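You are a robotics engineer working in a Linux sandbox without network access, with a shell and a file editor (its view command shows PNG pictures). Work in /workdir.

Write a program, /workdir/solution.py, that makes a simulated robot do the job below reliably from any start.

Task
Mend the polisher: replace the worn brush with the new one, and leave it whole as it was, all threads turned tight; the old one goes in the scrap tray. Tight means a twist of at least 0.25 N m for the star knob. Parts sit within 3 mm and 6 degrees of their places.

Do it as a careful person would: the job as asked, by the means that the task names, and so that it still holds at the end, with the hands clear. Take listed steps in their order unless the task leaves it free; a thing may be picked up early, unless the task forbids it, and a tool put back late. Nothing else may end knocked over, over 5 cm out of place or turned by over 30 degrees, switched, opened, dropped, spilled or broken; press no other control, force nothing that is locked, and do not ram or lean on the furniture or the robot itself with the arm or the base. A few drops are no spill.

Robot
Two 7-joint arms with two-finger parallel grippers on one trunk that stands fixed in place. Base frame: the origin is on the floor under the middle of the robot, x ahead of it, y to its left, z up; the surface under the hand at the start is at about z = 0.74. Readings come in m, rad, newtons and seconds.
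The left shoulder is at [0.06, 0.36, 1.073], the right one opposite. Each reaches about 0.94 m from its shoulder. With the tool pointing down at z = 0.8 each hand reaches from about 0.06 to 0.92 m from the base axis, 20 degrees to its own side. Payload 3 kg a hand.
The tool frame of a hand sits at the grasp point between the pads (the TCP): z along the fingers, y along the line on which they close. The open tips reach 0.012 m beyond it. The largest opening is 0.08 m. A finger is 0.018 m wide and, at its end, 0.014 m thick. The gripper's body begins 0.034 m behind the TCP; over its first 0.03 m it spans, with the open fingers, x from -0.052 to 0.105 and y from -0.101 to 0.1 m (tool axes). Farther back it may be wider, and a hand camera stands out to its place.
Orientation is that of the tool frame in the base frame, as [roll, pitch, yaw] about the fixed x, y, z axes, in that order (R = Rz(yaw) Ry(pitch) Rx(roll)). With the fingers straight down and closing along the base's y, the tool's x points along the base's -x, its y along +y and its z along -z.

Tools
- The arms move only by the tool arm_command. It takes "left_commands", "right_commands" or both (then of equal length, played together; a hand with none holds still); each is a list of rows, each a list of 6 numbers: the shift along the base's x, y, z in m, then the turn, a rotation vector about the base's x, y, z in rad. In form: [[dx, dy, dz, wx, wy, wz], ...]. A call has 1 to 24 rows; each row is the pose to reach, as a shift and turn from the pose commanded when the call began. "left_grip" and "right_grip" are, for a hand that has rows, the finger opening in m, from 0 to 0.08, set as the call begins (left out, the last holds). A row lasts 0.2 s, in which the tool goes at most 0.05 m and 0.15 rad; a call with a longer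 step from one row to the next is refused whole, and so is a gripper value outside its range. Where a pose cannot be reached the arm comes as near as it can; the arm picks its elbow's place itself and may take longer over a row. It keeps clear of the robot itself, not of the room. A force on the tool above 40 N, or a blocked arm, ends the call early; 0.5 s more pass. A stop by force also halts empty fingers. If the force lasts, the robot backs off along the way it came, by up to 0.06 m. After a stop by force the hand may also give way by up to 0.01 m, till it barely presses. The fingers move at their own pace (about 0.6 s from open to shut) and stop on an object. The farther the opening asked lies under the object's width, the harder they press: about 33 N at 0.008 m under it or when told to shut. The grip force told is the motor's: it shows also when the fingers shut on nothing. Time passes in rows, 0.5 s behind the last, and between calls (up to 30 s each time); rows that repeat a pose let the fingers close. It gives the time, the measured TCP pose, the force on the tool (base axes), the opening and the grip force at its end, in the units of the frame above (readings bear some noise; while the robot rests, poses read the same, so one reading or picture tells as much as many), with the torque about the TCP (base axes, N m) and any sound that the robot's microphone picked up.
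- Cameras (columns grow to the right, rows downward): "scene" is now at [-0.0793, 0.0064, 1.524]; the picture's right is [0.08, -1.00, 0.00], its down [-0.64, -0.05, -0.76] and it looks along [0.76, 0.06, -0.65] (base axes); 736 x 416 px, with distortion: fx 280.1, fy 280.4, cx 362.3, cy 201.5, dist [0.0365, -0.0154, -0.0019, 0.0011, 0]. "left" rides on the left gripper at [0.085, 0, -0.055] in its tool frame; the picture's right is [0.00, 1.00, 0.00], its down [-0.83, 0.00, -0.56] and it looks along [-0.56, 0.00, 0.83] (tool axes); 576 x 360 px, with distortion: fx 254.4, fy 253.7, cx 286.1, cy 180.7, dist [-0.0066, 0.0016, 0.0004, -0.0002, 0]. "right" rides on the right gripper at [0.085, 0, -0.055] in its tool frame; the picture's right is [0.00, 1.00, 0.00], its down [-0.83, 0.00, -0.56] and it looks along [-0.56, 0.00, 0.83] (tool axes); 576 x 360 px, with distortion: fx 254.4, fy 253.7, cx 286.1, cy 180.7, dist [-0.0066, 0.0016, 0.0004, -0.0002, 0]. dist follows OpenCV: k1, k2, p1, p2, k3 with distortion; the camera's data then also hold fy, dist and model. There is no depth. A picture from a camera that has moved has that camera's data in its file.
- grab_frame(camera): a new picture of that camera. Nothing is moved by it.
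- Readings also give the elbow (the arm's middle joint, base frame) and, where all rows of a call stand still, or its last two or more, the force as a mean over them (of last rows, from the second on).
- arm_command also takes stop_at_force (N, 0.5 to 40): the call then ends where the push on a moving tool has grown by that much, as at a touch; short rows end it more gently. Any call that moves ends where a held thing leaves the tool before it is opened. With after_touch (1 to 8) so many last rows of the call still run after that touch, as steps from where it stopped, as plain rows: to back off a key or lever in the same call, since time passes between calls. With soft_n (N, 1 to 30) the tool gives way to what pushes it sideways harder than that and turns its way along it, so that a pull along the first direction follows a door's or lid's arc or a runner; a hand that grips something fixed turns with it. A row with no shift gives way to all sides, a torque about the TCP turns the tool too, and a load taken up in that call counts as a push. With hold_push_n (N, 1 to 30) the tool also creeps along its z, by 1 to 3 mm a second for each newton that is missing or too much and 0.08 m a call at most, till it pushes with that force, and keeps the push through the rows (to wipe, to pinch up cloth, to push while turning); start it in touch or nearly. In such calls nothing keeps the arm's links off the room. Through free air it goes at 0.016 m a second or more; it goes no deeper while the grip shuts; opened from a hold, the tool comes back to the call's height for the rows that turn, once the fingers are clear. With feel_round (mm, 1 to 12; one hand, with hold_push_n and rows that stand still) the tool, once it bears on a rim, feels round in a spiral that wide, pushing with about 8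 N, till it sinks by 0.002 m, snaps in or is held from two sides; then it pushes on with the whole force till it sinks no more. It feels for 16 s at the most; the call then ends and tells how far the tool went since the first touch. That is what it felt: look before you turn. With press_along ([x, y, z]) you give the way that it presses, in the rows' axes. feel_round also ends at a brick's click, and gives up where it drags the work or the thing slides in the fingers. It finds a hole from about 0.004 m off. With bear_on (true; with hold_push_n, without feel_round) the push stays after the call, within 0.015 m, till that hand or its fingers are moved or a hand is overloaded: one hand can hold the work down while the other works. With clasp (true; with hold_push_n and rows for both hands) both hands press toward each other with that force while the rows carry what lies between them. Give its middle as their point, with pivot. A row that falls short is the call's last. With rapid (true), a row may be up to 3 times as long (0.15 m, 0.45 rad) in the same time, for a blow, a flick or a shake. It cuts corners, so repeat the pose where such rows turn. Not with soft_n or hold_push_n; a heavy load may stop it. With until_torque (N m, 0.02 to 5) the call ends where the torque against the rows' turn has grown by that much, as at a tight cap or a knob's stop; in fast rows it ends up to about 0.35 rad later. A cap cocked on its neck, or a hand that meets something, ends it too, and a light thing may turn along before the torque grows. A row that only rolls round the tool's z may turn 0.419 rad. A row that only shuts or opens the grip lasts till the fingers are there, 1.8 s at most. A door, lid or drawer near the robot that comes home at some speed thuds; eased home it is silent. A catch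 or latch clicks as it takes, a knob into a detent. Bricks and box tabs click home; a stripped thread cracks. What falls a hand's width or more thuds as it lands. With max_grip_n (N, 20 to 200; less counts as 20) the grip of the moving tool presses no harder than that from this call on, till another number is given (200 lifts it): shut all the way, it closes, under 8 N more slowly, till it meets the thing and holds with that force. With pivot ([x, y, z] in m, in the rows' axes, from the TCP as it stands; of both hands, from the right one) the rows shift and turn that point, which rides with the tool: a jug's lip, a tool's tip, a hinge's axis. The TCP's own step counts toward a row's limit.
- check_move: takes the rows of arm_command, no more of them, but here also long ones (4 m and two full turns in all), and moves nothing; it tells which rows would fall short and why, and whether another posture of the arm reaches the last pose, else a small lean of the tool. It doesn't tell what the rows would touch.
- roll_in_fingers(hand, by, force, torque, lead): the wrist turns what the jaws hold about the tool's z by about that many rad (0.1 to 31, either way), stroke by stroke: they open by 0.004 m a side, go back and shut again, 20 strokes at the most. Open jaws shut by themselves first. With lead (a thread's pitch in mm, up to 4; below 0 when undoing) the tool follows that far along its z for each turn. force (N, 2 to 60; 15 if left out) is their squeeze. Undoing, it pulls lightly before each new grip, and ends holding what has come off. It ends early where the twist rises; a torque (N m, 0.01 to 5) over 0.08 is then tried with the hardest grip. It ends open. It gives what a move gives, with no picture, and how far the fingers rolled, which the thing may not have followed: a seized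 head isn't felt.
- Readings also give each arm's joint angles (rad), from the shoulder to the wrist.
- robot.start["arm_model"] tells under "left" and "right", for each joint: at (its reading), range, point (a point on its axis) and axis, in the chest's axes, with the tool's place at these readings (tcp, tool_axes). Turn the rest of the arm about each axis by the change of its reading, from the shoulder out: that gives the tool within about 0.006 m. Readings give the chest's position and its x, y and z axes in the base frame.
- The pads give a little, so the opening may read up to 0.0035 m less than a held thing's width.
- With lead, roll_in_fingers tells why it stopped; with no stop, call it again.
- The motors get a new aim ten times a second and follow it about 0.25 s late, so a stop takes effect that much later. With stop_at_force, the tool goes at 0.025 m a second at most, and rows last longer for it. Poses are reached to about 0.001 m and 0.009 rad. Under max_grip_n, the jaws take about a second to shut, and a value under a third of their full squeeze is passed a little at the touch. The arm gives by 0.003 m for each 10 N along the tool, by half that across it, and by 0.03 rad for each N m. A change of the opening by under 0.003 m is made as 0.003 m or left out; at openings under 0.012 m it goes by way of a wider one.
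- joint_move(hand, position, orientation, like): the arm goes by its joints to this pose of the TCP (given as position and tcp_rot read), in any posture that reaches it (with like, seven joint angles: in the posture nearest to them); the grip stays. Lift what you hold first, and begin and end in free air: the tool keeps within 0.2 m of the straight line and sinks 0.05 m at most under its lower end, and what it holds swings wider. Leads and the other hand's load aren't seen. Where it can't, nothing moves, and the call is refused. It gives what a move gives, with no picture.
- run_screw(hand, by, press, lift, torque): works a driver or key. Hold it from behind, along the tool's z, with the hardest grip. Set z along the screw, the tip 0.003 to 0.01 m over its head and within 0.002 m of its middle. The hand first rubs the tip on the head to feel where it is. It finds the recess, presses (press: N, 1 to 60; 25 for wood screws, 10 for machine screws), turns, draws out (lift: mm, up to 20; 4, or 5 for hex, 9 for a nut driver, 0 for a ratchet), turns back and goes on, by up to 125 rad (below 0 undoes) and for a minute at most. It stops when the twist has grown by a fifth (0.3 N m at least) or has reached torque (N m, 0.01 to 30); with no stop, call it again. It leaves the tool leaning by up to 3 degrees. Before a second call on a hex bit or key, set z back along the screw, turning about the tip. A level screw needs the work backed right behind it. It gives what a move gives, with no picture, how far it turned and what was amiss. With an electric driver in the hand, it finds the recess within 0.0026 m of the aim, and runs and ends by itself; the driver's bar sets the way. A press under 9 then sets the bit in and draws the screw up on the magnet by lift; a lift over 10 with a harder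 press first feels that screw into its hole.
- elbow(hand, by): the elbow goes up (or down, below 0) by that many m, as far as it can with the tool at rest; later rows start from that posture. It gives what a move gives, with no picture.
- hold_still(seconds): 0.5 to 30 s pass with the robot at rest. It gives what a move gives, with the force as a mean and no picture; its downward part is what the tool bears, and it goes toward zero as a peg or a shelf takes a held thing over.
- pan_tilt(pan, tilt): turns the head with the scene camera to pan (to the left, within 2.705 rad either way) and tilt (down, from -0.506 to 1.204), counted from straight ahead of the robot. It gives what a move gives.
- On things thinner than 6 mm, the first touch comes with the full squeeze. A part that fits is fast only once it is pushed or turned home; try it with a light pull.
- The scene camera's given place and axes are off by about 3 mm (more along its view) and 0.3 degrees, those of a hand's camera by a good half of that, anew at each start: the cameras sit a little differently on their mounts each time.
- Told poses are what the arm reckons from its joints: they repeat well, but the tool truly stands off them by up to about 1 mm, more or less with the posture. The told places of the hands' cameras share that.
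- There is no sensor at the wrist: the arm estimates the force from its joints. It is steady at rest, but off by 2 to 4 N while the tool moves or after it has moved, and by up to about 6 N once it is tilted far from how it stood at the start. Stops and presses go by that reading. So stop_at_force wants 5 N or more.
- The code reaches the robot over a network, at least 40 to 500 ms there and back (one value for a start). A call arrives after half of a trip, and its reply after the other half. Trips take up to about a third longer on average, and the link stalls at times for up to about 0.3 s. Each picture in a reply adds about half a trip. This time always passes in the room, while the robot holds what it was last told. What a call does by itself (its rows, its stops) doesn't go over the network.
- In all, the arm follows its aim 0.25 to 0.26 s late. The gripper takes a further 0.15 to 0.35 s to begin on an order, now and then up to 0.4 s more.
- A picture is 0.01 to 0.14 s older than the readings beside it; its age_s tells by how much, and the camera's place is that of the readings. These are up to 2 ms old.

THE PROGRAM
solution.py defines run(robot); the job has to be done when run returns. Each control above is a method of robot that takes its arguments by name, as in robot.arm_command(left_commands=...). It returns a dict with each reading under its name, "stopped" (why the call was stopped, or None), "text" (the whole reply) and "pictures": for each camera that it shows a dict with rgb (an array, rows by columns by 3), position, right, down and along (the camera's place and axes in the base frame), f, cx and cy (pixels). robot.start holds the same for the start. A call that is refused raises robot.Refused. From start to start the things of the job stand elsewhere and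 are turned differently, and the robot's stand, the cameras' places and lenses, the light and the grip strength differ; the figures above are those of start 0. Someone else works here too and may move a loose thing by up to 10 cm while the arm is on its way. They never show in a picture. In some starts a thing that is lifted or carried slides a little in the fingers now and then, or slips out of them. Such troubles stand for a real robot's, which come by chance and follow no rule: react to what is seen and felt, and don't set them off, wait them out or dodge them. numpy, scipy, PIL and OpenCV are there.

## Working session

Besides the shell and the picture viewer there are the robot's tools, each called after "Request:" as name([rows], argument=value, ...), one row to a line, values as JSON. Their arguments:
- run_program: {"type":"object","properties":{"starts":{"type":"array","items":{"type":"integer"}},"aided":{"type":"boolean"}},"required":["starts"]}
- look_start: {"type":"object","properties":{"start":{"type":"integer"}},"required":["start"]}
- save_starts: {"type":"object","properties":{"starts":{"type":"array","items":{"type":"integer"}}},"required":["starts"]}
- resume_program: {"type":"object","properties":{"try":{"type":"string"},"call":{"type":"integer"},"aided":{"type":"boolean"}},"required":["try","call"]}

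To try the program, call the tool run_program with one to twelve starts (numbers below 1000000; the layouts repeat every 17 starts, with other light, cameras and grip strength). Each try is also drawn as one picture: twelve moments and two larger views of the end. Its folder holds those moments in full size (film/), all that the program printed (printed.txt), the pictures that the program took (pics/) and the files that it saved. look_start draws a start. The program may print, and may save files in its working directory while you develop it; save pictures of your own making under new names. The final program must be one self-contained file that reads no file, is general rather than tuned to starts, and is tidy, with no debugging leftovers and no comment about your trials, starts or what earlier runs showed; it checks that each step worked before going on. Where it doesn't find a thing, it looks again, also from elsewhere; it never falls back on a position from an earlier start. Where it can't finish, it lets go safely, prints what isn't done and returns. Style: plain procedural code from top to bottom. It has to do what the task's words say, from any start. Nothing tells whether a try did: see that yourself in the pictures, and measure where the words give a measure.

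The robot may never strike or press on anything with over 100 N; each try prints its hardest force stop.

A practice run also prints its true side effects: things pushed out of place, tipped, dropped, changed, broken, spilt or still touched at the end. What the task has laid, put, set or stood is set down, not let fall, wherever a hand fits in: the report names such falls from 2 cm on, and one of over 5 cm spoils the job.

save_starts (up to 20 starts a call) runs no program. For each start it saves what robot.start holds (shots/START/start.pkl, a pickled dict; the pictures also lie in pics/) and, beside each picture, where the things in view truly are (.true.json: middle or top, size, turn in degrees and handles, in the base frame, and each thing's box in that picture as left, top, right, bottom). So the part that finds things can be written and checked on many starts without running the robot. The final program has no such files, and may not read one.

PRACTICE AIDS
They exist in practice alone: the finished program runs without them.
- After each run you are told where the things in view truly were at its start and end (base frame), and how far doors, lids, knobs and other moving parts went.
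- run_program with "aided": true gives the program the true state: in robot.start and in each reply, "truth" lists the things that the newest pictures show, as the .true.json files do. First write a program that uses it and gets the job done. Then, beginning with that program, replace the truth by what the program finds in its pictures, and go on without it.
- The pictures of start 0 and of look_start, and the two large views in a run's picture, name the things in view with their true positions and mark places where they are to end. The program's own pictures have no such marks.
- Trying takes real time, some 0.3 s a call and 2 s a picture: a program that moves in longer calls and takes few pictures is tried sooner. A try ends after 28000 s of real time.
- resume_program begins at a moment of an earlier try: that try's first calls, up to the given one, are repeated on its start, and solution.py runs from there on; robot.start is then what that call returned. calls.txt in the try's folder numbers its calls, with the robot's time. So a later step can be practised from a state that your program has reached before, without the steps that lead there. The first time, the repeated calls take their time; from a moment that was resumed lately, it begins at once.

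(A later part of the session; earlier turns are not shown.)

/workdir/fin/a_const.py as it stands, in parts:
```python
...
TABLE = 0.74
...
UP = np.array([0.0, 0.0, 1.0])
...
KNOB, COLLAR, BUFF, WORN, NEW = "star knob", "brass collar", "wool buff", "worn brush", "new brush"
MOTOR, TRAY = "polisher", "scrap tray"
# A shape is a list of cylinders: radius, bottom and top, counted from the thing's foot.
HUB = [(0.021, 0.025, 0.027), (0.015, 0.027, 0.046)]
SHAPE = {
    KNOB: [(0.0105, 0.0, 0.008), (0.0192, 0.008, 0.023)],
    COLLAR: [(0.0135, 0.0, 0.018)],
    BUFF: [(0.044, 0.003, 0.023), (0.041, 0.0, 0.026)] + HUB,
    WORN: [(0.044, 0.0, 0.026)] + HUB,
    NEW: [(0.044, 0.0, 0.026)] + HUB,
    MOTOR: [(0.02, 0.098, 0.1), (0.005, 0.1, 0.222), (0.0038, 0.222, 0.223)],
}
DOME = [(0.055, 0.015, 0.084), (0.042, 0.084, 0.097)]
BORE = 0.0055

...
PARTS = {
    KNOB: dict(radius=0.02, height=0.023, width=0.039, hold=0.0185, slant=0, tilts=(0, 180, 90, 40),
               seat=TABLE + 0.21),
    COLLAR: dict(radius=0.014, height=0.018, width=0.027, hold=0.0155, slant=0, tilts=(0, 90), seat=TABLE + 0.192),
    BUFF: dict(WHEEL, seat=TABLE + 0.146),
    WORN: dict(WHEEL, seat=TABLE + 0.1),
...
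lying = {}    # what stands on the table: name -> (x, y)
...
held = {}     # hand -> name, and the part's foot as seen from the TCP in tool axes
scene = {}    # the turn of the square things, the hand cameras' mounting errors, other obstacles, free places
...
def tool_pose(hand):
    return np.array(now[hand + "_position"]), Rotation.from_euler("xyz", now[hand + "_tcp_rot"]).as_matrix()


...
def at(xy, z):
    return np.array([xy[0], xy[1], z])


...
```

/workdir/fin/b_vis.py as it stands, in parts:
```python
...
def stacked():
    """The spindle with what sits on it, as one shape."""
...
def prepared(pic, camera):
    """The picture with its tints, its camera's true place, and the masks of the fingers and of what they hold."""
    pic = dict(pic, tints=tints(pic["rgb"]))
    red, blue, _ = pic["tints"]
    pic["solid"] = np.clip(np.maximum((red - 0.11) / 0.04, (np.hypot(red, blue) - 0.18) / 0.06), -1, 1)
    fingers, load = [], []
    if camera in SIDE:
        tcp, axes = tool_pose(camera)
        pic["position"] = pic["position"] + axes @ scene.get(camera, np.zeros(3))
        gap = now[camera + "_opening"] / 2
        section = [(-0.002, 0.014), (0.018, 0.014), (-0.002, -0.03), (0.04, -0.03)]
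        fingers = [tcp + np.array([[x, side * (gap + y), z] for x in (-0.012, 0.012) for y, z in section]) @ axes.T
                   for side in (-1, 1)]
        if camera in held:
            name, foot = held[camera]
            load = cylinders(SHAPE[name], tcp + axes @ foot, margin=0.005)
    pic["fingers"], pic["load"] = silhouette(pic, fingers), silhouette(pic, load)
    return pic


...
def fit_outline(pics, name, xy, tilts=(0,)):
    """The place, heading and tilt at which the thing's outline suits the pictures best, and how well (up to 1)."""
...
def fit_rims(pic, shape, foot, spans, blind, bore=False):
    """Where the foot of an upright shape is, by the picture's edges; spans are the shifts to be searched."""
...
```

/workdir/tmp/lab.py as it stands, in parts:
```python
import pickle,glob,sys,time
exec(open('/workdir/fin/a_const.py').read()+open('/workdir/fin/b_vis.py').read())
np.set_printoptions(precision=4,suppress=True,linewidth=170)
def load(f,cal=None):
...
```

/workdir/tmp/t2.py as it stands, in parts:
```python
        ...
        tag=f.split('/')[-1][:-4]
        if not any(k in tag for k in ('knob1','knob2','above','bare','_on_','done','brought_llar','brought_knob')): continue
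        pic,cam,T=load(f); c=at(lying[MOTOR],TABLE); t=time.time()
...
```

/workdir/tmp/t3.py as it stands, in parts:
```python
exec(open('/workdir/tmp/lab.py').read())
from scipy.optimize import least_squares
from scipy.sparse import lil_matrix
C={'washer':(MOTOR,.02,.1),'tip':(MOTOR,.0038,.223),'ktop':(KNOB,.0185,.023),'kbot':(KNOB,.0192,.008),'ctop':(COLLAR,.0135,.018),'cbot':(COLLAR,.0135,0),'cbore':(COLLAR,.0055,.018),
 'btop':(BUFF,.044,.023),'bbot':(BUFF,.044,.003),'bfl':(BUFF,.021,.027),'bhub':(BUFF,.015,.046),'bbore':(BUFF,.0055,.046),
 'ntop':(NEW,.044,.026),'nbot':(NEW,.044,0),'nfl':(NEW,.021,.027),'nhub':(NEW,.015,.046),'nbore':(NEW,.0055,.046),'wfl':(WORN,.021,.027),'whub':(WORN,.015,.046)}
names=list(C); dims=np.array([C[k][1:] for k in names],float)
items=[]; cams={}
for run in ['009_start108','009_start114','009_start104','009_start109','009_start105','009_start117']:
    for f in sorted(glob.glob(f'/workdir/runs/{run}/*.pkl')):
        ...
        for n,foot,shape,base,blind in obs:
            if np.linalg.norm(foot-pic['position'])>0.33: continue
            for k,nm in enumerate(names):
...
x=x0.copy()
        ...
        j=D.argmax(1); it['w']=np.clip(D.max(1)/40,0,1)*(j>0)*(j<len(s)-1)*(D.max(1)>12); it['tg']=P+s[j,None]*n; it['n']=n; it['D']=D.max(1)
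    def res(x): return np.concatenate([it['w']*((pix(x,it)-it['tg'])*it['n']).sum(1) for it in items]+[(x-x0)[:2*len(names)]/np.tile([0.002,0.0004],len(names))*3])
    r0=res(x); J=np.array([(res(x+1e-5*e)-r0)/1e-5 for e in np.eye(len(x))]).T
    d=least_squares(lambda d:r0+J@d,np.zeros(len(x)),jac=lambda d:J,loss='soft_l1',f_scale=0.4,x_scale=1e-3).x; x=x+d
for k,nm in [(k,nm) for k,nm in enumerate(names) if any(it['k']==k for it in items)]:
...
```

```bash
cd /workdir; python - <<'E'
s=open('fin/a_const.py').read()
s=s.replace("HUB = [(0.021, 0.025, 0.027), (0.015, 0.027, 0.046)]","HUB = [(0.0217, 0.026, 0.0262), (0.016, 0.026, 0.046)]")
s=s.replace("KNOB: [(0.0105, 0.0, 0.008), (0.0192, 0.008, 0.023)]","KNOB: [(0.0105, 0.0, 0.008), (0.0188, 0.008, 0.023)]")
s=s.replace("COLLAR: [(0.0135, 0.0, 0.018)]","COLLAR: [(0.0138, 0.0, 0.018)]")
s=s.replace("BUFF: [(0.044, 0.003, 0.023), (0.041, 0.0, 0.026)] + HUB","BUFF: [(0.0438, 0.004, 0.022), (0.04, 0.0, 0.026)] + HUB")
s=s.replace("NEW: [(0.044, 0.0, 0.026)]","NEW: [(0.0437, 0.0, 0.0255)]")
s=s.replace("(0.0038, 0.222, 0.223)","(0.004, 0.222, 0.223)").replace("BORE = 0.0055","BORE = 0.0052")
s=s.replace("DOME = [(0.055, 0.015, 0.084), (0.042, 0.084, 0.097)]","DOME = [(0.054, 0.015, 0.072), (0.044, 0.072, 0.09)]")
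open('fin/a_const.py','w').write(s)
s=open('fin/b_vis.py').read()
s=s.replace("section = [(-0.002, 0.014), (0.018, 0.014), (-0.002, -0.03), (0.04, -0.03)]","section = [(-0.001, 0.012), (0.016, 0.012), (0.002, -0.03), (0.034, -0.03)]").replace("for x in (-0.012, 0.012) for y, z","for x in (-0.011, 0.011) for y, z")
open('fin/b_vis.py','w').write(s)
s=open('tmp/t3.py').read()
s=s.replace(".0038,.223",".004,.223").replace("COLLAR,.0135","COLLAR,.0138").replace(".0055",".0052").replace("BUFF,.044,.023","BUFF,.0438,.022").replace("BUFF,.044,.003","BUFF,.0438,.004").replace(",.021,.027",",.0217,.0262").replace(",.015,.046",",.016,.046").replace("KNOB,.0192","KNOB,.0188").replace("NEW,.044,.026","NEW,.0437,.0255").replace("NEW,.044,0","NEW,.0437,0")
s=s.replace(">0.33: continue",">(0.42 if n==MOTOR else 0.33): continue").replace("len(names))*3])","len(names))*3,x[2*len(names):]/np.tile([.004,.004,.004,.003,.003,.003],len(keys))*3])").replace("loss='soft_l1'","loss=lambda z:np.where(np.arange(len(z))<len(z)-len(x),[2*(np.sqrt(1+z)-1),(1+z)**-.5,-.5*(1+z)**-1.5],[z,1+0*z,0*z])")
open('tmp/t3.py','w').write(s)
E
python tmp/t3.py
cat > tmp/t4.py <<'E'
exec(open('/workdir/tmp/lab.py').read())
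for run in ['009_start108','009_start114','009_start104','009_start109','009_start105','009_start117']:
    E=[]; scene.clear()
    for f in sorted(glob.glob(f'/workdir/runs/{run}/*knob[12].pkl')):
        pic,cam,T=load(f); p=fit_rims(pic,stacked(),at(lying[MOTOR],TABLE),np.diag([0.008,0.008,0.006]),pic['fingers']); E.append((p,tool_pose(cam)[1]))
    A=np.vstack([np.c_[np.eye(3)[:,:2],-R] for p,R in E]); b=np.concatenate([p-TABLE*UP for p,R in E]); x=np.linalg.lstsq(A,b,rcond=None)[0]
    scene[cam]=x[2:]; H=cam; print(run,cam,'e',np.round(x[2:]*1000,1),'c err',np.round((x[:2]-lying[MOTOR])*1000,1))
    out=[]
    for f in sorted(glob.glob(f'/workdir/runs/{run}/*_{H}_*.pkl')):
        tag=f.split('/')[-1][:-4]; pic,cam,T=load(f); blind=pic['fingers']|pic['load']; s=''
        if any(k in tag for k in ('above','bare','_on_','done','brought_llar','brought_knob','high_rush')):
            c=at(lying[MOTOR],TABLE)
            try: s+=' c %s'%np.round((fit_rims(pic,stacked(),c+[.003,-.002,0],np.diag([0.008,0.008,0.006])[:2],blind)-c)[:2]*1000,1)
            except Failed: pass
        if 'near' in tag:
            n=[k for k in lying if k[-4:]==tag[-4:] and k!=WORN][0]; c=at(lying[n],TABLE)
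            if np.linalg.norm(c[:2]-tool_pose(cam)[0][:2])<.02:
                xy,_,tilt,q=fit_outline([pic],n,c[:2]+[.006,.004])
                s+=' R %s q %.2f E %s'%(np.round((xy-c[:2])*1000,1),q,np.round((fit_rims(pic,SHAPE[n],at(xy,TABLE),np.diag([0.003,0.003,0.006])[:2],blind,n!=KNOB)-c)[:2]*1000,1))
        if cam in held and any(k in tag for k in ('low','brought','off')):
            n,ft=held[cam]; tcp,R=tool_pose(cam); c=tcp+R@ft; f_=at(R[:2,0]/np.linalg.norm(R[:2,0]),0)
            sp=np.array([0.008*UP,0.0015*R[:,1]]+([0.003*f_] if PARTS[n]['slant'] else [])); d=fit_rims(pic,SHAPE[n],c-0.002*UP,sp,pic['fingers'],n!=KNOB)-c
            s+=' held x %.1f y %.1f z %.1f'%(1000*d@f_,1000*d@R[:,1],1000*d[2])
        if s: out.append(tag[4:].replace(H+'_','')+s)
    print('   '+' | '.join(out))
E
python tmp/t4.py
```

```text
washer [ 20. 100.] [19.25 99.94] n 202 mad px 0.25 D 80.0
tip [  4. 223.] [  4.24 223.  ] n 1006 mad px 0.59 D 63.0
ktop [18.5 23. ] [18.51 22.96] n 1275 mad px 0.73 D 28.0
kbot [18.8  8. ] [18.69  8.09] n 666 mad px 0.72 D 31.0
ctop [13.8 18. ] [13.74 18.08] n 1363 mad px 0.52 D 44.0
cbot [13.8  0. ] [13.97  0.32] n 1033 mad px 0.49 D 46.0
cbore [ 5.2 18. ] [ 5.08 17.22] n 1116 mad px 0.51 D 64.0
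btop [43.8 22. ] [43.85 21.84] n 1916 mad px 0.51 D 68.0
bbot [43.8  4. ] [43.78  4.06] n 608 mad px 0.49 D 90.0
bfl [21.7 26.2] [21.3  26.16] n 1679 mad px 0.48 D 98.0
bhub [16. 46.] [15.13 47.06] n 1676 mad px 0.86 D 31.0
bbore [ 5.2 46. ] [ 5.17 46.01] n 756 mad px 0.56 D 33.0
ntop [43.7 25.5] [43.78 25.43] n 637 mad px 0.5 D 25.0
nbot [43.7  0. ] [43.1   0.03] n 276 mad px 0.49 D 20.0
nfl [21.7 26.2] [22.15 25.98] n 463 mad px 0.27 D 58.0
nhub [16. 46.] [15.97 45.64] n 516 mad px 0.46 D 53.0
nbore [ 5.2 46. ] [ 5.2  46.35] n 491 mad px 0.44 D 92.0
wfl [21.7 26.2] [22.04 26.21] n 287 mad px 0.51 D 28.0
whub [16. 46.] [15.9  46.08] n 371 mad px 0.5 D 34.0
('009_start108', 'left') [ 0.6  0.8 -3. ] [ 0.1  -0.    0.02]
('009_start108', 'right') [ 2.9  1.3 -0.7] [-0.03 -0.02  0.01]
('009_start114', 'left') [ 1.3 -1.4 -2.6] [-0.1  -0.22 -0.05]
('009_start114', 'right') [ 1.6 -0.1  1.4] [ 0.06 -0.01  0.15]
('009_start104', 'right') [ 2.3  0.3 -4. ] [-0.12 -0.09 -0.1 ]
('009_start104', 'left') [ 1.2  0.6 -1.8] [ 0.02 -0.06 -0.05]
('009_start109', 'left') [-3.2  0.5  2.7] [-0.05 -0.05 -0.11]
('009_start109', 'right') [2.  0.1 0.8] [ 0.02 -0.09 -0.  ]
('009_start105', 'left') [-1.6 -1.3 -3.2] [-0.01 -0.06  0.  ]
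('009_start117', 'right') [1.8 1.1 0.9] [-0. -0. -0.]
009_start108 left e [ 1.4  0.8 -2.8] c err [-0.4  0.3]
   off_knob held x 0.0 y 0.5 z -0.9 | low held x -0.0 y -0.7 z -0.9 | above_llar c [-0.5  0.2] | off_llar held x 0.0 y -0.6 z -1.1 | low held x -0.0 y -0.9 z -1.3 | above_buff c [-0.5 -0.2] | off_buff held x 1.1 y 0.4 z 0.2 | low held x 1.4 y -0.2 z 0.2 | bare c [ 0.3 -0.2] | high_rush c [-0.3 -1.1] | near_rush R [ 0.1 -0.6] q 0.97 E [-0.5 -1. ] | brought_rush held x 0.7 y 0.7 z 0.5 | on_rush c [-0.3 -0.7] | near_buff R [ 0.7 -0.6] q 0.98 E [ 0.4 -0.9] | brought_buff held x 1.3 y 0.3 z -0.7 | on_buff c [-0.3 -0.5] | near_llar R [-0.7 -0.2] q 0.97 E [-1.5 -1.5] | brought_llar c [-1.   0.4] held x -0.0 y -0.3 z -1.5 | on_llar c [-0.6  0.2] | near_knob R [-1.2 -0.2] q 0.89 E [-1.5 -1.1] | brought_knob c [-0.5  0.5] held x -0.0 y 0.1 z -0.5 | done c [-0.8  0.9]
009_start114 left e [ 0.6 -1.5 -3.6] c err [ 0.1 -0.3]
   off_knob held x 0.0 y 0.3 z 1.3 | low held x 0.0 y 0.7 z 0.5 | above_llar c [ 1.2 -0.7] | off_llar held x -0.0 y -0.3 z -0.0 | low held x -0.0 y -0.5 z 0.7 | above_buff c [-0.5  0.7] | off_buff held x -1.0 y -0.2 z -1.1 | low held x -0.8 y -0.5 z -0.2 | near_buff R [0.7 0. ] q 0.98 E [0.4 0.5] | brought_buff held x -0.8 y -0.7 z -0.5 | on_buff c [1.2 0.7] | near_llar R [1.4 0.4] q 0.95 E [ 0.6 -0.3] | brought_llar c [1.  0.2] held x -0.0 y 0.2 z 0.2 | on_llar c [1.  0.5] | near_knob R [0.6 0.4] q 0.90 E [-0.5  0.5] | brought_knob c [0.8 0.2] held x 0.0 y -0.5 z 1.1 | done c [ 0.1 -1.1]
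009_start104 right e [ 2.9  0.5 -3.8] c err [-0.5  0.2]
   off_knob held x -0.0 y -1.1 z 0.4 | low held x -0.0 y 0.7 z 0.0 | above_llar c [-0.1  0.5] | off_llar held x -0.0 y 0.2 z -1.1 | low held x 0.0 y 0.4 z -1.1 | above_buff c [-0.5  0.9] | off_buff held x 1.2 y -1.1 z -0.2 | low held x 0.7 y -1.0 z 0.2 | above_rush c [-1.2  0.7] | off_rush held x 1.8 y -0.6 z 0.5 | low held x 2.2 y -1.4 z 1.3 | near_buff R [-1.9  0. ] q 0.97 E [-1.8 -0.2] | brought_buff held x 1.2 y -0.9 z -0.7 | on_buff c [-1.5  0.7] | near_llar R [-0.3  0.8] q 0.95 E [-1.9  1.6] | brought_llar c [-1.2  0.2] held x -0.0 y 0.0 z -1.8 | on_llar c [-0.8  0.2] | near_knob R [-0.6  0.4] q 0.89 E [-1.4 -1.3]
009_start109 left e [-2.5  0.5  2. ] c err [-0.4  0.9]
   off_knob held x 0.0 y 0.3 z 0.7 | low held x 0.0 y 0.3 z 0.5 | above_llar c [-0.3  0.7] | off_llar held x 0.0 y 0.0 z -0.5 | low held x -0.0 y 0.2 z -0.4 | above_buff c [-0.5  1.3] | off_buff held x -0.2 y -0.4 z -0.2 | low held x -0.2 y -0.4 z 0.7
009_start105 left e [-1.3 -1.  -3.9] c err [ 0.1 -0.6]
   off_knob held x 0.0 y 0.1 z 0.2 | low held x -0.0 y -0.4 z 0.7 | above_llar c [ 0.3 -0.2]
009_start117 right e [ 2.5  1.1 -0. ] c err [-0.2  0.2]
   off_knob held x 0.0 y 1.2 z 0.7 | low held x 0.0 y -0.1 z 0.7
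```

```bash
cd /workdir && ls . fin dev tmp runs && cat fin/a_const.py && cat fin/b_vis.py
```

```text
.:
dev
fin
pics
runs
shots
solution.py
start0
tmp

dev:
core.py
dbg.py
e1.py
e10.py
e11.py
e2.py
e3.py
e4.py
e5.py
e6.py
e7.py
e8.py
e9.py
kin.py
lib0.py
mot.py
vis.py

fin:
a_const.py
b_vis.py

runs:
002_start0
003_start0
004_start0
005_start0
006_start0
007_start0
008_start1
008_start12
008_start13
008_start2
008_start3
008_start5
008_start6
008_start7
009_start104
009_start105
009_start108
009_start109
009_start114
009_start117
010_start104
010_start105
010_start109
010_start117
010_start120
010_start121
010_start123
010_start124
011_start0
012_start0

tmp:
a.png
b.png
brush1.png
brush2.png
c1.py
c2.py
c3.py
cams.pkl
lab.py
leaf.png
m1.png
m2.png
mont.py
pol1.png
pol2.png
r1.py
r2.py
sc1.png
t1.py
t2.py
t3.py
t4.py
v.py
"""Mends the shoe polisher: takes the stack off its spindle, scraps the worn brush, rebuilds it with the new one."""
import itertools

import cv2
import numpy as np
from scipy.spatial.transform import Rotation

TABLE = 0.74
TIP = TABLE + 0.223
HIGH = TABLE + 0.24
PITCH = 0.0015
TIGHT = 0.45
UP = np.array([0.0, 0.0, 1.0])
SIDE = {"left": 1.0, "right": -1.0}
KNOB, COLLAR, BUFF, WORN, NEW = "star knob", "brass collar", "wool buff", "worn brush", "new brush"
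MOTOR, TRAY = "polisher", "scrap tray"

# A shape is a list of cylinders: radius, bottom and top, counted from the thing's foot.
HUB = [(0.0217, 0.026, 0.0262), (0.016, 0.026, 0.046)]
SHAPE = {
    KNOB: [(0.0105, 0.0, 0.008), (0.0188, 0.008, 0.023)],
    COLLAR: [(0.0138, 0.0, 0.018)],
    BUFF: [(0.0438, 0.004, 0.022), (0.04, 0.0, 0.026)] + HUB,
    WORN: [(0.044, 0.0, 0.026)] + HUB,
    NEW: [(0.0437, 0.0, 0.0255)] + HUB,
    MOTOR: [(0.02, 0.098, 0.1), (0.005, 0.1, 0.222), (0.004, 0.222, 0.223)],
}
DOME = [(0.054, 0.015, 0.072), (0.044, 0.072, 0.09)]
BORE = 0.0052

# For each part: its size, where and at what slant it is held, its seat, and the tilts in which it can lie.
WHEEL = dict(radius=0.044, height=0.046, width=0.03, hold=0.043, slant=48, tilts=(0, 180, 90, 146))
PARTS = {
    KNOB: dict(radius=0.02, height=0.023, width=0.039, hold=0.0185, slant=0, tilts=(0, 180, 90, 40),
               seat=TABLE + 0.21),
    COLLAR: dict(radius=0.014, height=0.018, width=0.027, hold=0.0155, slant=0, tilts=(0, 90), seat=TABLE + 0.192),
    BUFF: dict(WHEEL, seat=TABLE + 0.146),
    WORN: dict(WHEEL, seat=TABLE + 0.1),
    NEW: dict(WHEEL, seat=TABLE + 0.1),
}

# The hand as balls in the tool frame: x, y, z, radius.
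HAND_BALLS = np.array(
    [[0, y, -0.054, 0.021] for y in (-0.085, -0.055, -0.028, 0, 0.028, 0.055, 0.085)]
    + [[0, y, -0.085, 0.028] for y in (-0.08, -0.04, 0, 0.04, 0.08)]
    + [[-0.038, 0, -0.062, 0.025], [0.09, 0, -0.065, 0.022], [0, 0, -0.14, 0.06], [0, 0, -0.2, 0.06],
       [0, 0, -0.26, 0.055]])
FINGER_BALLS = np.array([[0, y, z, 0.013] for y in (-0.047, -0.023, 0.023, 0.047) for z in (0, -0.022)])

now = {}      # the latest readings
lying = {}    # what stands on the table: name -> (x, y)
stack = []    # what sits on the spindle, from the bottom up
held = {}     # hand -> name, and the part's foot as seen from the TCP in tool axes
scene = {}    # the turn of the square things, the hand cameras' mounting errors, other obstacles, free places


class Failed(Exception):
    """A step that did not work."""


def note(reply):
    now.update({key: value for key, value in reply.items() if key != "pictures"})
    return reply


def tool_pose(hand):
    return np.array(now[hand + "_position"]), Rotation.from_euler("xyz", now[hand + "_tcp_rot"]).as_matrix()


def joints(hand):
    return np.array(now[hand + "_joint angles"])


def at(xy, z):
    return np.array([xy[0], xy[1], z])


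def ahead(heading):
    return np.array([np.cos(np.radians(heading)), np.sin(np.radians(heading))])


def attitude(heading, slant=0.0, spin=0.0):
    """Fingers leaning by slant toward heading (degrees); without spin the camera is on the heading's side."""
    return Rotation.from_euler("xyz", [180, -slant, heading], degrees=True).as_matrix() @ tilted(spin, 0)


def tilted(heading, tilt):
    """The axes of a thing whose top leans by tilt toward heading (degrees)."""
    return Rotation.from_euler("yz", [tilt, heading], degrees=True).as_matrix()


# ---------------------------------------------------------------- pictures

def project(pic, points):
    local = (np.asarray(points) - pic["position"]) @ np.array([pic["right"], pic["down"], pic["along"]]).T
    k1, k2, p1, p2, k3 = pic.get("dist", np.zeros(5))
    x, y = np.moveaxis(np.clip(local[..., :2] / np.maximum(local[..., 2:], 1e-3), -8, 8), -1, 0)
    r2 = np.minimum(x * x + y * y, 2.5)
    gain = 1 + r2 * (k1 + r2 * (k2 + r2 * k3))
    u = x * gain + 2 * p1 * x * y + p2 * (r2 + 2 * x * x)
    v = y * gain + p1 * (r2 + 2 * y * y) + 2 * p2 * x * y
    return np.stack([pic["f"] * u + pic["cx"], pic.get("fy", pic["f"]) * v + pic["cy"]], -1)


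def sample(image, pixels, outside=0.0):
    rows = np.asarray(pixels, np.float32).reshape(-1, pixels.shape[-2], 2)
    values = cv2.remap(np.asarray(image, np.float32), rows, None, cv2.INTER_LINEAR, borderValue=(outside,) * 4)
    return values.reshape(pixels.shape[:-1] + image.shape[2:])


def tints(rgb):
    """Log redness, blueness and brightness of each pixel, counted from those of the green table."""
    logs = np.log(cv2.GaussianBlur(rgb.astype(np.float32), (0, 0), 0.7) + 6)
    values = np.dstack([logs[..., 0] - logs[..., 1], logs[..., 2] - logs[..., 1], logs[..., 1]])
    green = (values[..., 0] < -0.1) & (values[..., 0] + values[..., 1] < -0.35) & (values[..., 2] > 3.6)
    if green.sum() < 500:
        raise Failed("the table is not in view")
    return np.moveaxis(values - np.median(values[green], axis=0), -1, 0)


def coloured(pic, name):
    """The pixels that have the colour of this thing."""
    red, blue, light = pic["tints"]
    grey = (red > 0.11) & (red < 0.45) & (blue > -0.05)
    if name == MOTOR:
        return (red > 0.7) & (blue > 0.0)
    if name == NEW:
        return (red > 0.33) & (blue < 0.02) & (blue > -0.45)
    if name in (COLLAR, TRAY):
        return blue < -0.32
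    return grey & (light > -0.15 if name == BUFF else light < 0.05)


def cylinders(shape, foot, axes=np.eye(3), margin=0.0):
    """A round thing as convex clouds of points."""
    ring = ahead(np.arange(0, 360, 12)).T
    return [foot + np.vstack([np.c_[(radius + margin) * ring, np.full(len(ring), z)]
                              for z in (low - margin, high + margin)]) @ axes.T for radius, low, high in shape]


def stacked():
    """The spindle with what sits on it, as one shape."""
    shape = list(SHAPE[MOTOR])
    for name in stack:
        base = PARTS[name]["seat"] - TABLE
        shape += [(radius, base + low, base + high) for radius, low, high in SHAPE[name]]
    return shape


def body(name, xy, heading=0.0, tilt=0.0, margin=0.0):
    """A thing on the table, with its middle over xy, as convex clouds of points."""
    if name in PARTS:
        return cylinders(SHAPE[name], resting(name, xy, heading, tilt), tilted(heading, tilt), margin)
    half, top = (0.0725, 0.016) if name == MOTOR else (0.07, 0.03)
    corners = xy + (half + margin) * np.sqrt(2) * ahead(heading + np.arange(45, 360, 90)).T
    clouds = [np.vstack([np.c_[corners, np.full(4, TABLE + z)] for z in (0, top + margin)])]
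    return clouds + (cylinders(DOME + stacked(), at(xy, TABLE), margin=margin) if name == MOTOR else [])


def resting(name, xy, heading, tilt):
    """Where the foot of a part is that lies in this way with its middle over xy."""
    axis = tilted(heading, tilt)[:, 2]
    lowest = min(z * axis[2] - radius * np.hypot(*axis[:2]) for radius, *ends in SHAPE[name] for z in ends)
    return at(xy - axis[:2] * PARTS[name]["height"] / 2, TABLE - lowest)


def silhouette(pic, clouds):
    mask = np.zeros(pic["rgb"].shape[:2], np.uint8)
    for cloud in clouds:
        if ((cloud - pic["position"]) @ pic["along"]).max() > 0.02:
            cv2.fillConvexPoly(mask, cv2.convexHull(np.int32(np.round(project(pic, cloud) * 8))), 1, shift=3)
    return mask


def prepared(pic, camera):
    """The picture with its tints, its camera's true place, and the masks of the fingers and of what they hold."""
    pic = dict(pic, tints=tints(pic["rgb"]))
    red, blue, _ = pic["tints"]
    pic["solid"] = np.clip(np.maximum((red - 0.11) / 0.04, (np.hypot(red, blue) - 0.18) / 0.06), -1, 1)
    fingers, load = [], []
    if camera in SIDE:
        tcp, axes = tool_pose(camera)
        pic["position"] = pic["position"] + axes @ scene.get(camera, np.zeros(3))
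        gap = now[camera + "_opening"] / 2
        section = [(-0.001, 0.012), (0.016, 0.012), (0.002, -0.03), (0.034, -0.03)]
        fingers = [tcp + np.array([[x, side * (gap + y), z] for x in (-0.011, 0.011) for y, z in section]) @ axes.T
                   for side in (-1, 1)]
        if camera in held:
            name, foot = held[camera]
            load = cylinders(SHAPE[name], tcp + axes @ foot, margin=0.005)
    pic["fingers"], pic["load"] = silhouette(pic, fingers), silhouette(pic, load)
    return pic


def look(robot, camera):
    return prepared(note(robot.grab_frame(camera=camera))["pictures"][camera], camera)


def evidence(pic, name):
    """1 where the picture shows something that may be this thing, -1 on bare table, 0 where it cannot tell."""
    others = [cloud for other, xy in lying.items() if other != name
              for cloud in body(other, xy, scene.get(other, 0), margin=0.004)]
    hidden = pic["fingers"] | pic["load"] | silhouette(pic, others)
    if name in (KNOB, COLLAR, NEW, TRAY):
        red, blue, light = pic["tints"]
        hidden |= (red < 0.45) & (blue > -0.05) & (light > 0.1)
    return np.where((hidden > 0) & (pic["solid"] > 0), 0, pic["solid"]).astype(np.float32)


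def spots(pic, name):
    """The likeliest places on the table for a thing of this colour and size, the best first."""
    radius, height = (PARTS[name]["radius"], PARTS[name]["height"]) if name in PARTS else (0.07, 0.02)
    if name == MOTOR:
        radius, height = 0.05, 0.12
    cells = np.moveaxis(np.mgrid[0.15:1.25:0.004, -0.95:0.95:0.004], 0, -1)
    pixels = project(pic, np.dstack([cells, np.full(cells.shape[:2], TABLE + height / 2)]))
    solid = evidence(pic, name)
    away = np.hypot(*np.mgrid[-40:41, -40:41]) * 0.004
    disc, ring = away < 0.85 * radius, abs(away - 1.45 * radius - 0.008) < 0.15 * radius + 0.003
    inside = cv2.filter2D(sample(coloured(pic, name) & (solid > 0), pixels), -1, disc / disc.sum())
    around = cv2.filter2D(sample(np.where(solid == 0, 0.5, solid < 0), pixels), -1, ring / ring.sum())
    score = inside * (np.sqrt(np.abs(around)) if name == MOTOR else np.clip(around / 0.5 - 0.6, 0, 1))
    found = []
    while len(found) < 3 and score.max() > 0.15:
        found.append(cells.reshape(-1, 2)[cv2.GaussianBlur(score, (0, 0), 1.5).argmax()])
        score[np.linalg.norm(cells - found[-1], axis=2) < 2 * radius] = 0
    return found


def fit_outline(pics, name, xy, tilts=(0,)):
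    """The place, heading and tilt at which the thing's outline suits the pictures best, and how well (up to 1)."""
    maps = [evidence(pic, name) for pic in pics]
    size = PARTS[name]["radius"] if name in PARTS else 0.07

    def covered(pose, tilt, margin=0.0):
        clouds = body(name, pose[:2], pose[2], tilt, margin)
        return [silhouette(pic, clouds) for pic in pics]

    def score(pose, tilt):
        return sum(cv2.sumElems(cv2.copyTo(solid, mask))[0] for solid, mask in zip(maps, covered(pose, tilt)))

    def climb(pose, tilt, scales):
        best = score(pose, tilt)
        turning = name not in PARTS or 0 < tilt < 180
        for scale in scales:
            steps = scale * np.diag([size, size, 80])[:2 + turning]
            for step in itertools.chain(*[steps, -steps] * 2):
                while (trial := score(pose + step, tilt)) > best:
                    best, pose = trial, pose + step
        return best, tilt, pose

    fits = []
    for tilt in tilts:
        headings = range(0, 360, 45) if 0 < tilt < 180 else (0,) if name in PARTS else (0, 30, 60)
        rough = max((climb(np.r_[xy, heading], tilt, (0.3, 0.12)) for heading in headings), key=lambda fit: fit[0])
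        fits.append(climb(rough[2], tilt, (0.06, 0.03, 0.015)))
        xy = fits[0][2][:2]
    _, tilt, pose = max(fits, key=lambda fit: fit[0])
    inner = outer = area = 0
    for solid, mask, wide in zip(maps, covered(pose, tilt), covered(pose, tilt, 0.3 * size)):
        inner += (solid[mask > 0] > 0).sum()
        outer += (solid[wide > mask] > 0).sum()
        area += (solid[mask > 0] != 0).sum()
    return pose[:2], pose[2], tilt, (inner - (name in PARTS) * outer) / max(area, 20)


def rims(shape, eye, bore):
    """The points on an upright shape's edges that can be seen from eye, and the edges' directions there."""
    circles = [(radius, z) for radius, *ends in shape for z in ends] + [(BORE, shape[-1][2])] * bore
    points = np.vstack([np.c_[radius * ahead(np.arange(0, 360, 5)).T, np.full(72, z)] for radius, z in circles])
    for radius, low, high in shape:
        rays = eye - points
        enter, leave = np.clip((np.array([[low + 1e-4], [high - 1e-4]]) - points[:, 2]) / rays[:, 2], 0, 1)
        share = np.clip(-(points * rays)[:, :2].sum(1) / (rays[:, :2] ** 2).sum(1), enter, leave)
        nearest = np.linalg.norm((points + share[:, None] * rays)[:, :2], axis=1)
        points = points[(leave <= enter) | (nearest > radius - 1e-4)]
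    return points, np.cross(UP, points)


def fit_rims(pic, shape, foot, spans, blind, bore=False):
    """Where the foot of an upright shape is, by the picture's edges; spans are the shifts to be searched."""
    points, along = rims(shape, pic["position"] - foot, bore)
    pixels = project(pic, foot + points)
    seen = sample(cv2.dilate(blind, np.ones((7, 7))), pixels, 1) < 0.5
    if seen.sum() < 30:
        raise Failed("too little of it can be seen")
    tangents = (project(pic, foot + points + 0.01 * along) - pixels)[seen]
    angle = 2 * np.arctan2(tangents[:, 0], -tangents[:, 1])
    for scale, blur, count in ((1, 1.5, 13), (0.25, 0.9, 7), (0.08, 0.9, 7)):
        image = cv2.GaussianBlur(pic["rgb"].astype(np.float32), (0, 0), blur)
        gx, gy = np.gradient(image, axis=1), np.gradient(image, axis=0)
        field = np.dstack([(gx * gx - gy * gy).sum(2), 2 * (gx * gy).sum(2)])
        shifts = np.array(list(itertools.product(np.linspace(-scale, scale, count), repeat=len(spans)))) @ spans
        values = sample(field, project(pic, foot + shifts[:, None] + points[seen]))
        across = values[..., 0] * np.cos(angle) + values[..., 1] * np.sin(angle)
        foot = foot + shifts[(np.maximum(across, 0) ** 0.25).sum(1).argmax()]
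    return foot


def on_spindle(pic, name):
    """Whether the picture shows this part on its seat."""
    radius = 0.034 if PARTS[name]["slant"] else 0.7 * PARTS[name]["radius"]
    top = PARTS[name]["seat"] + SHAPE[name][0 if PARTS[name]["slant"] else -1][2]
    pixels = project(pic, np.c_[lying[MOTOR] + radius * ahead(np.arange(0, 360, 6)).T, np.full(60, top)])
    return sample(coloured(pic, name), pixels)[sample(pic["fingers"], pixels, 1) < 0.5].mean() > 0.45
```

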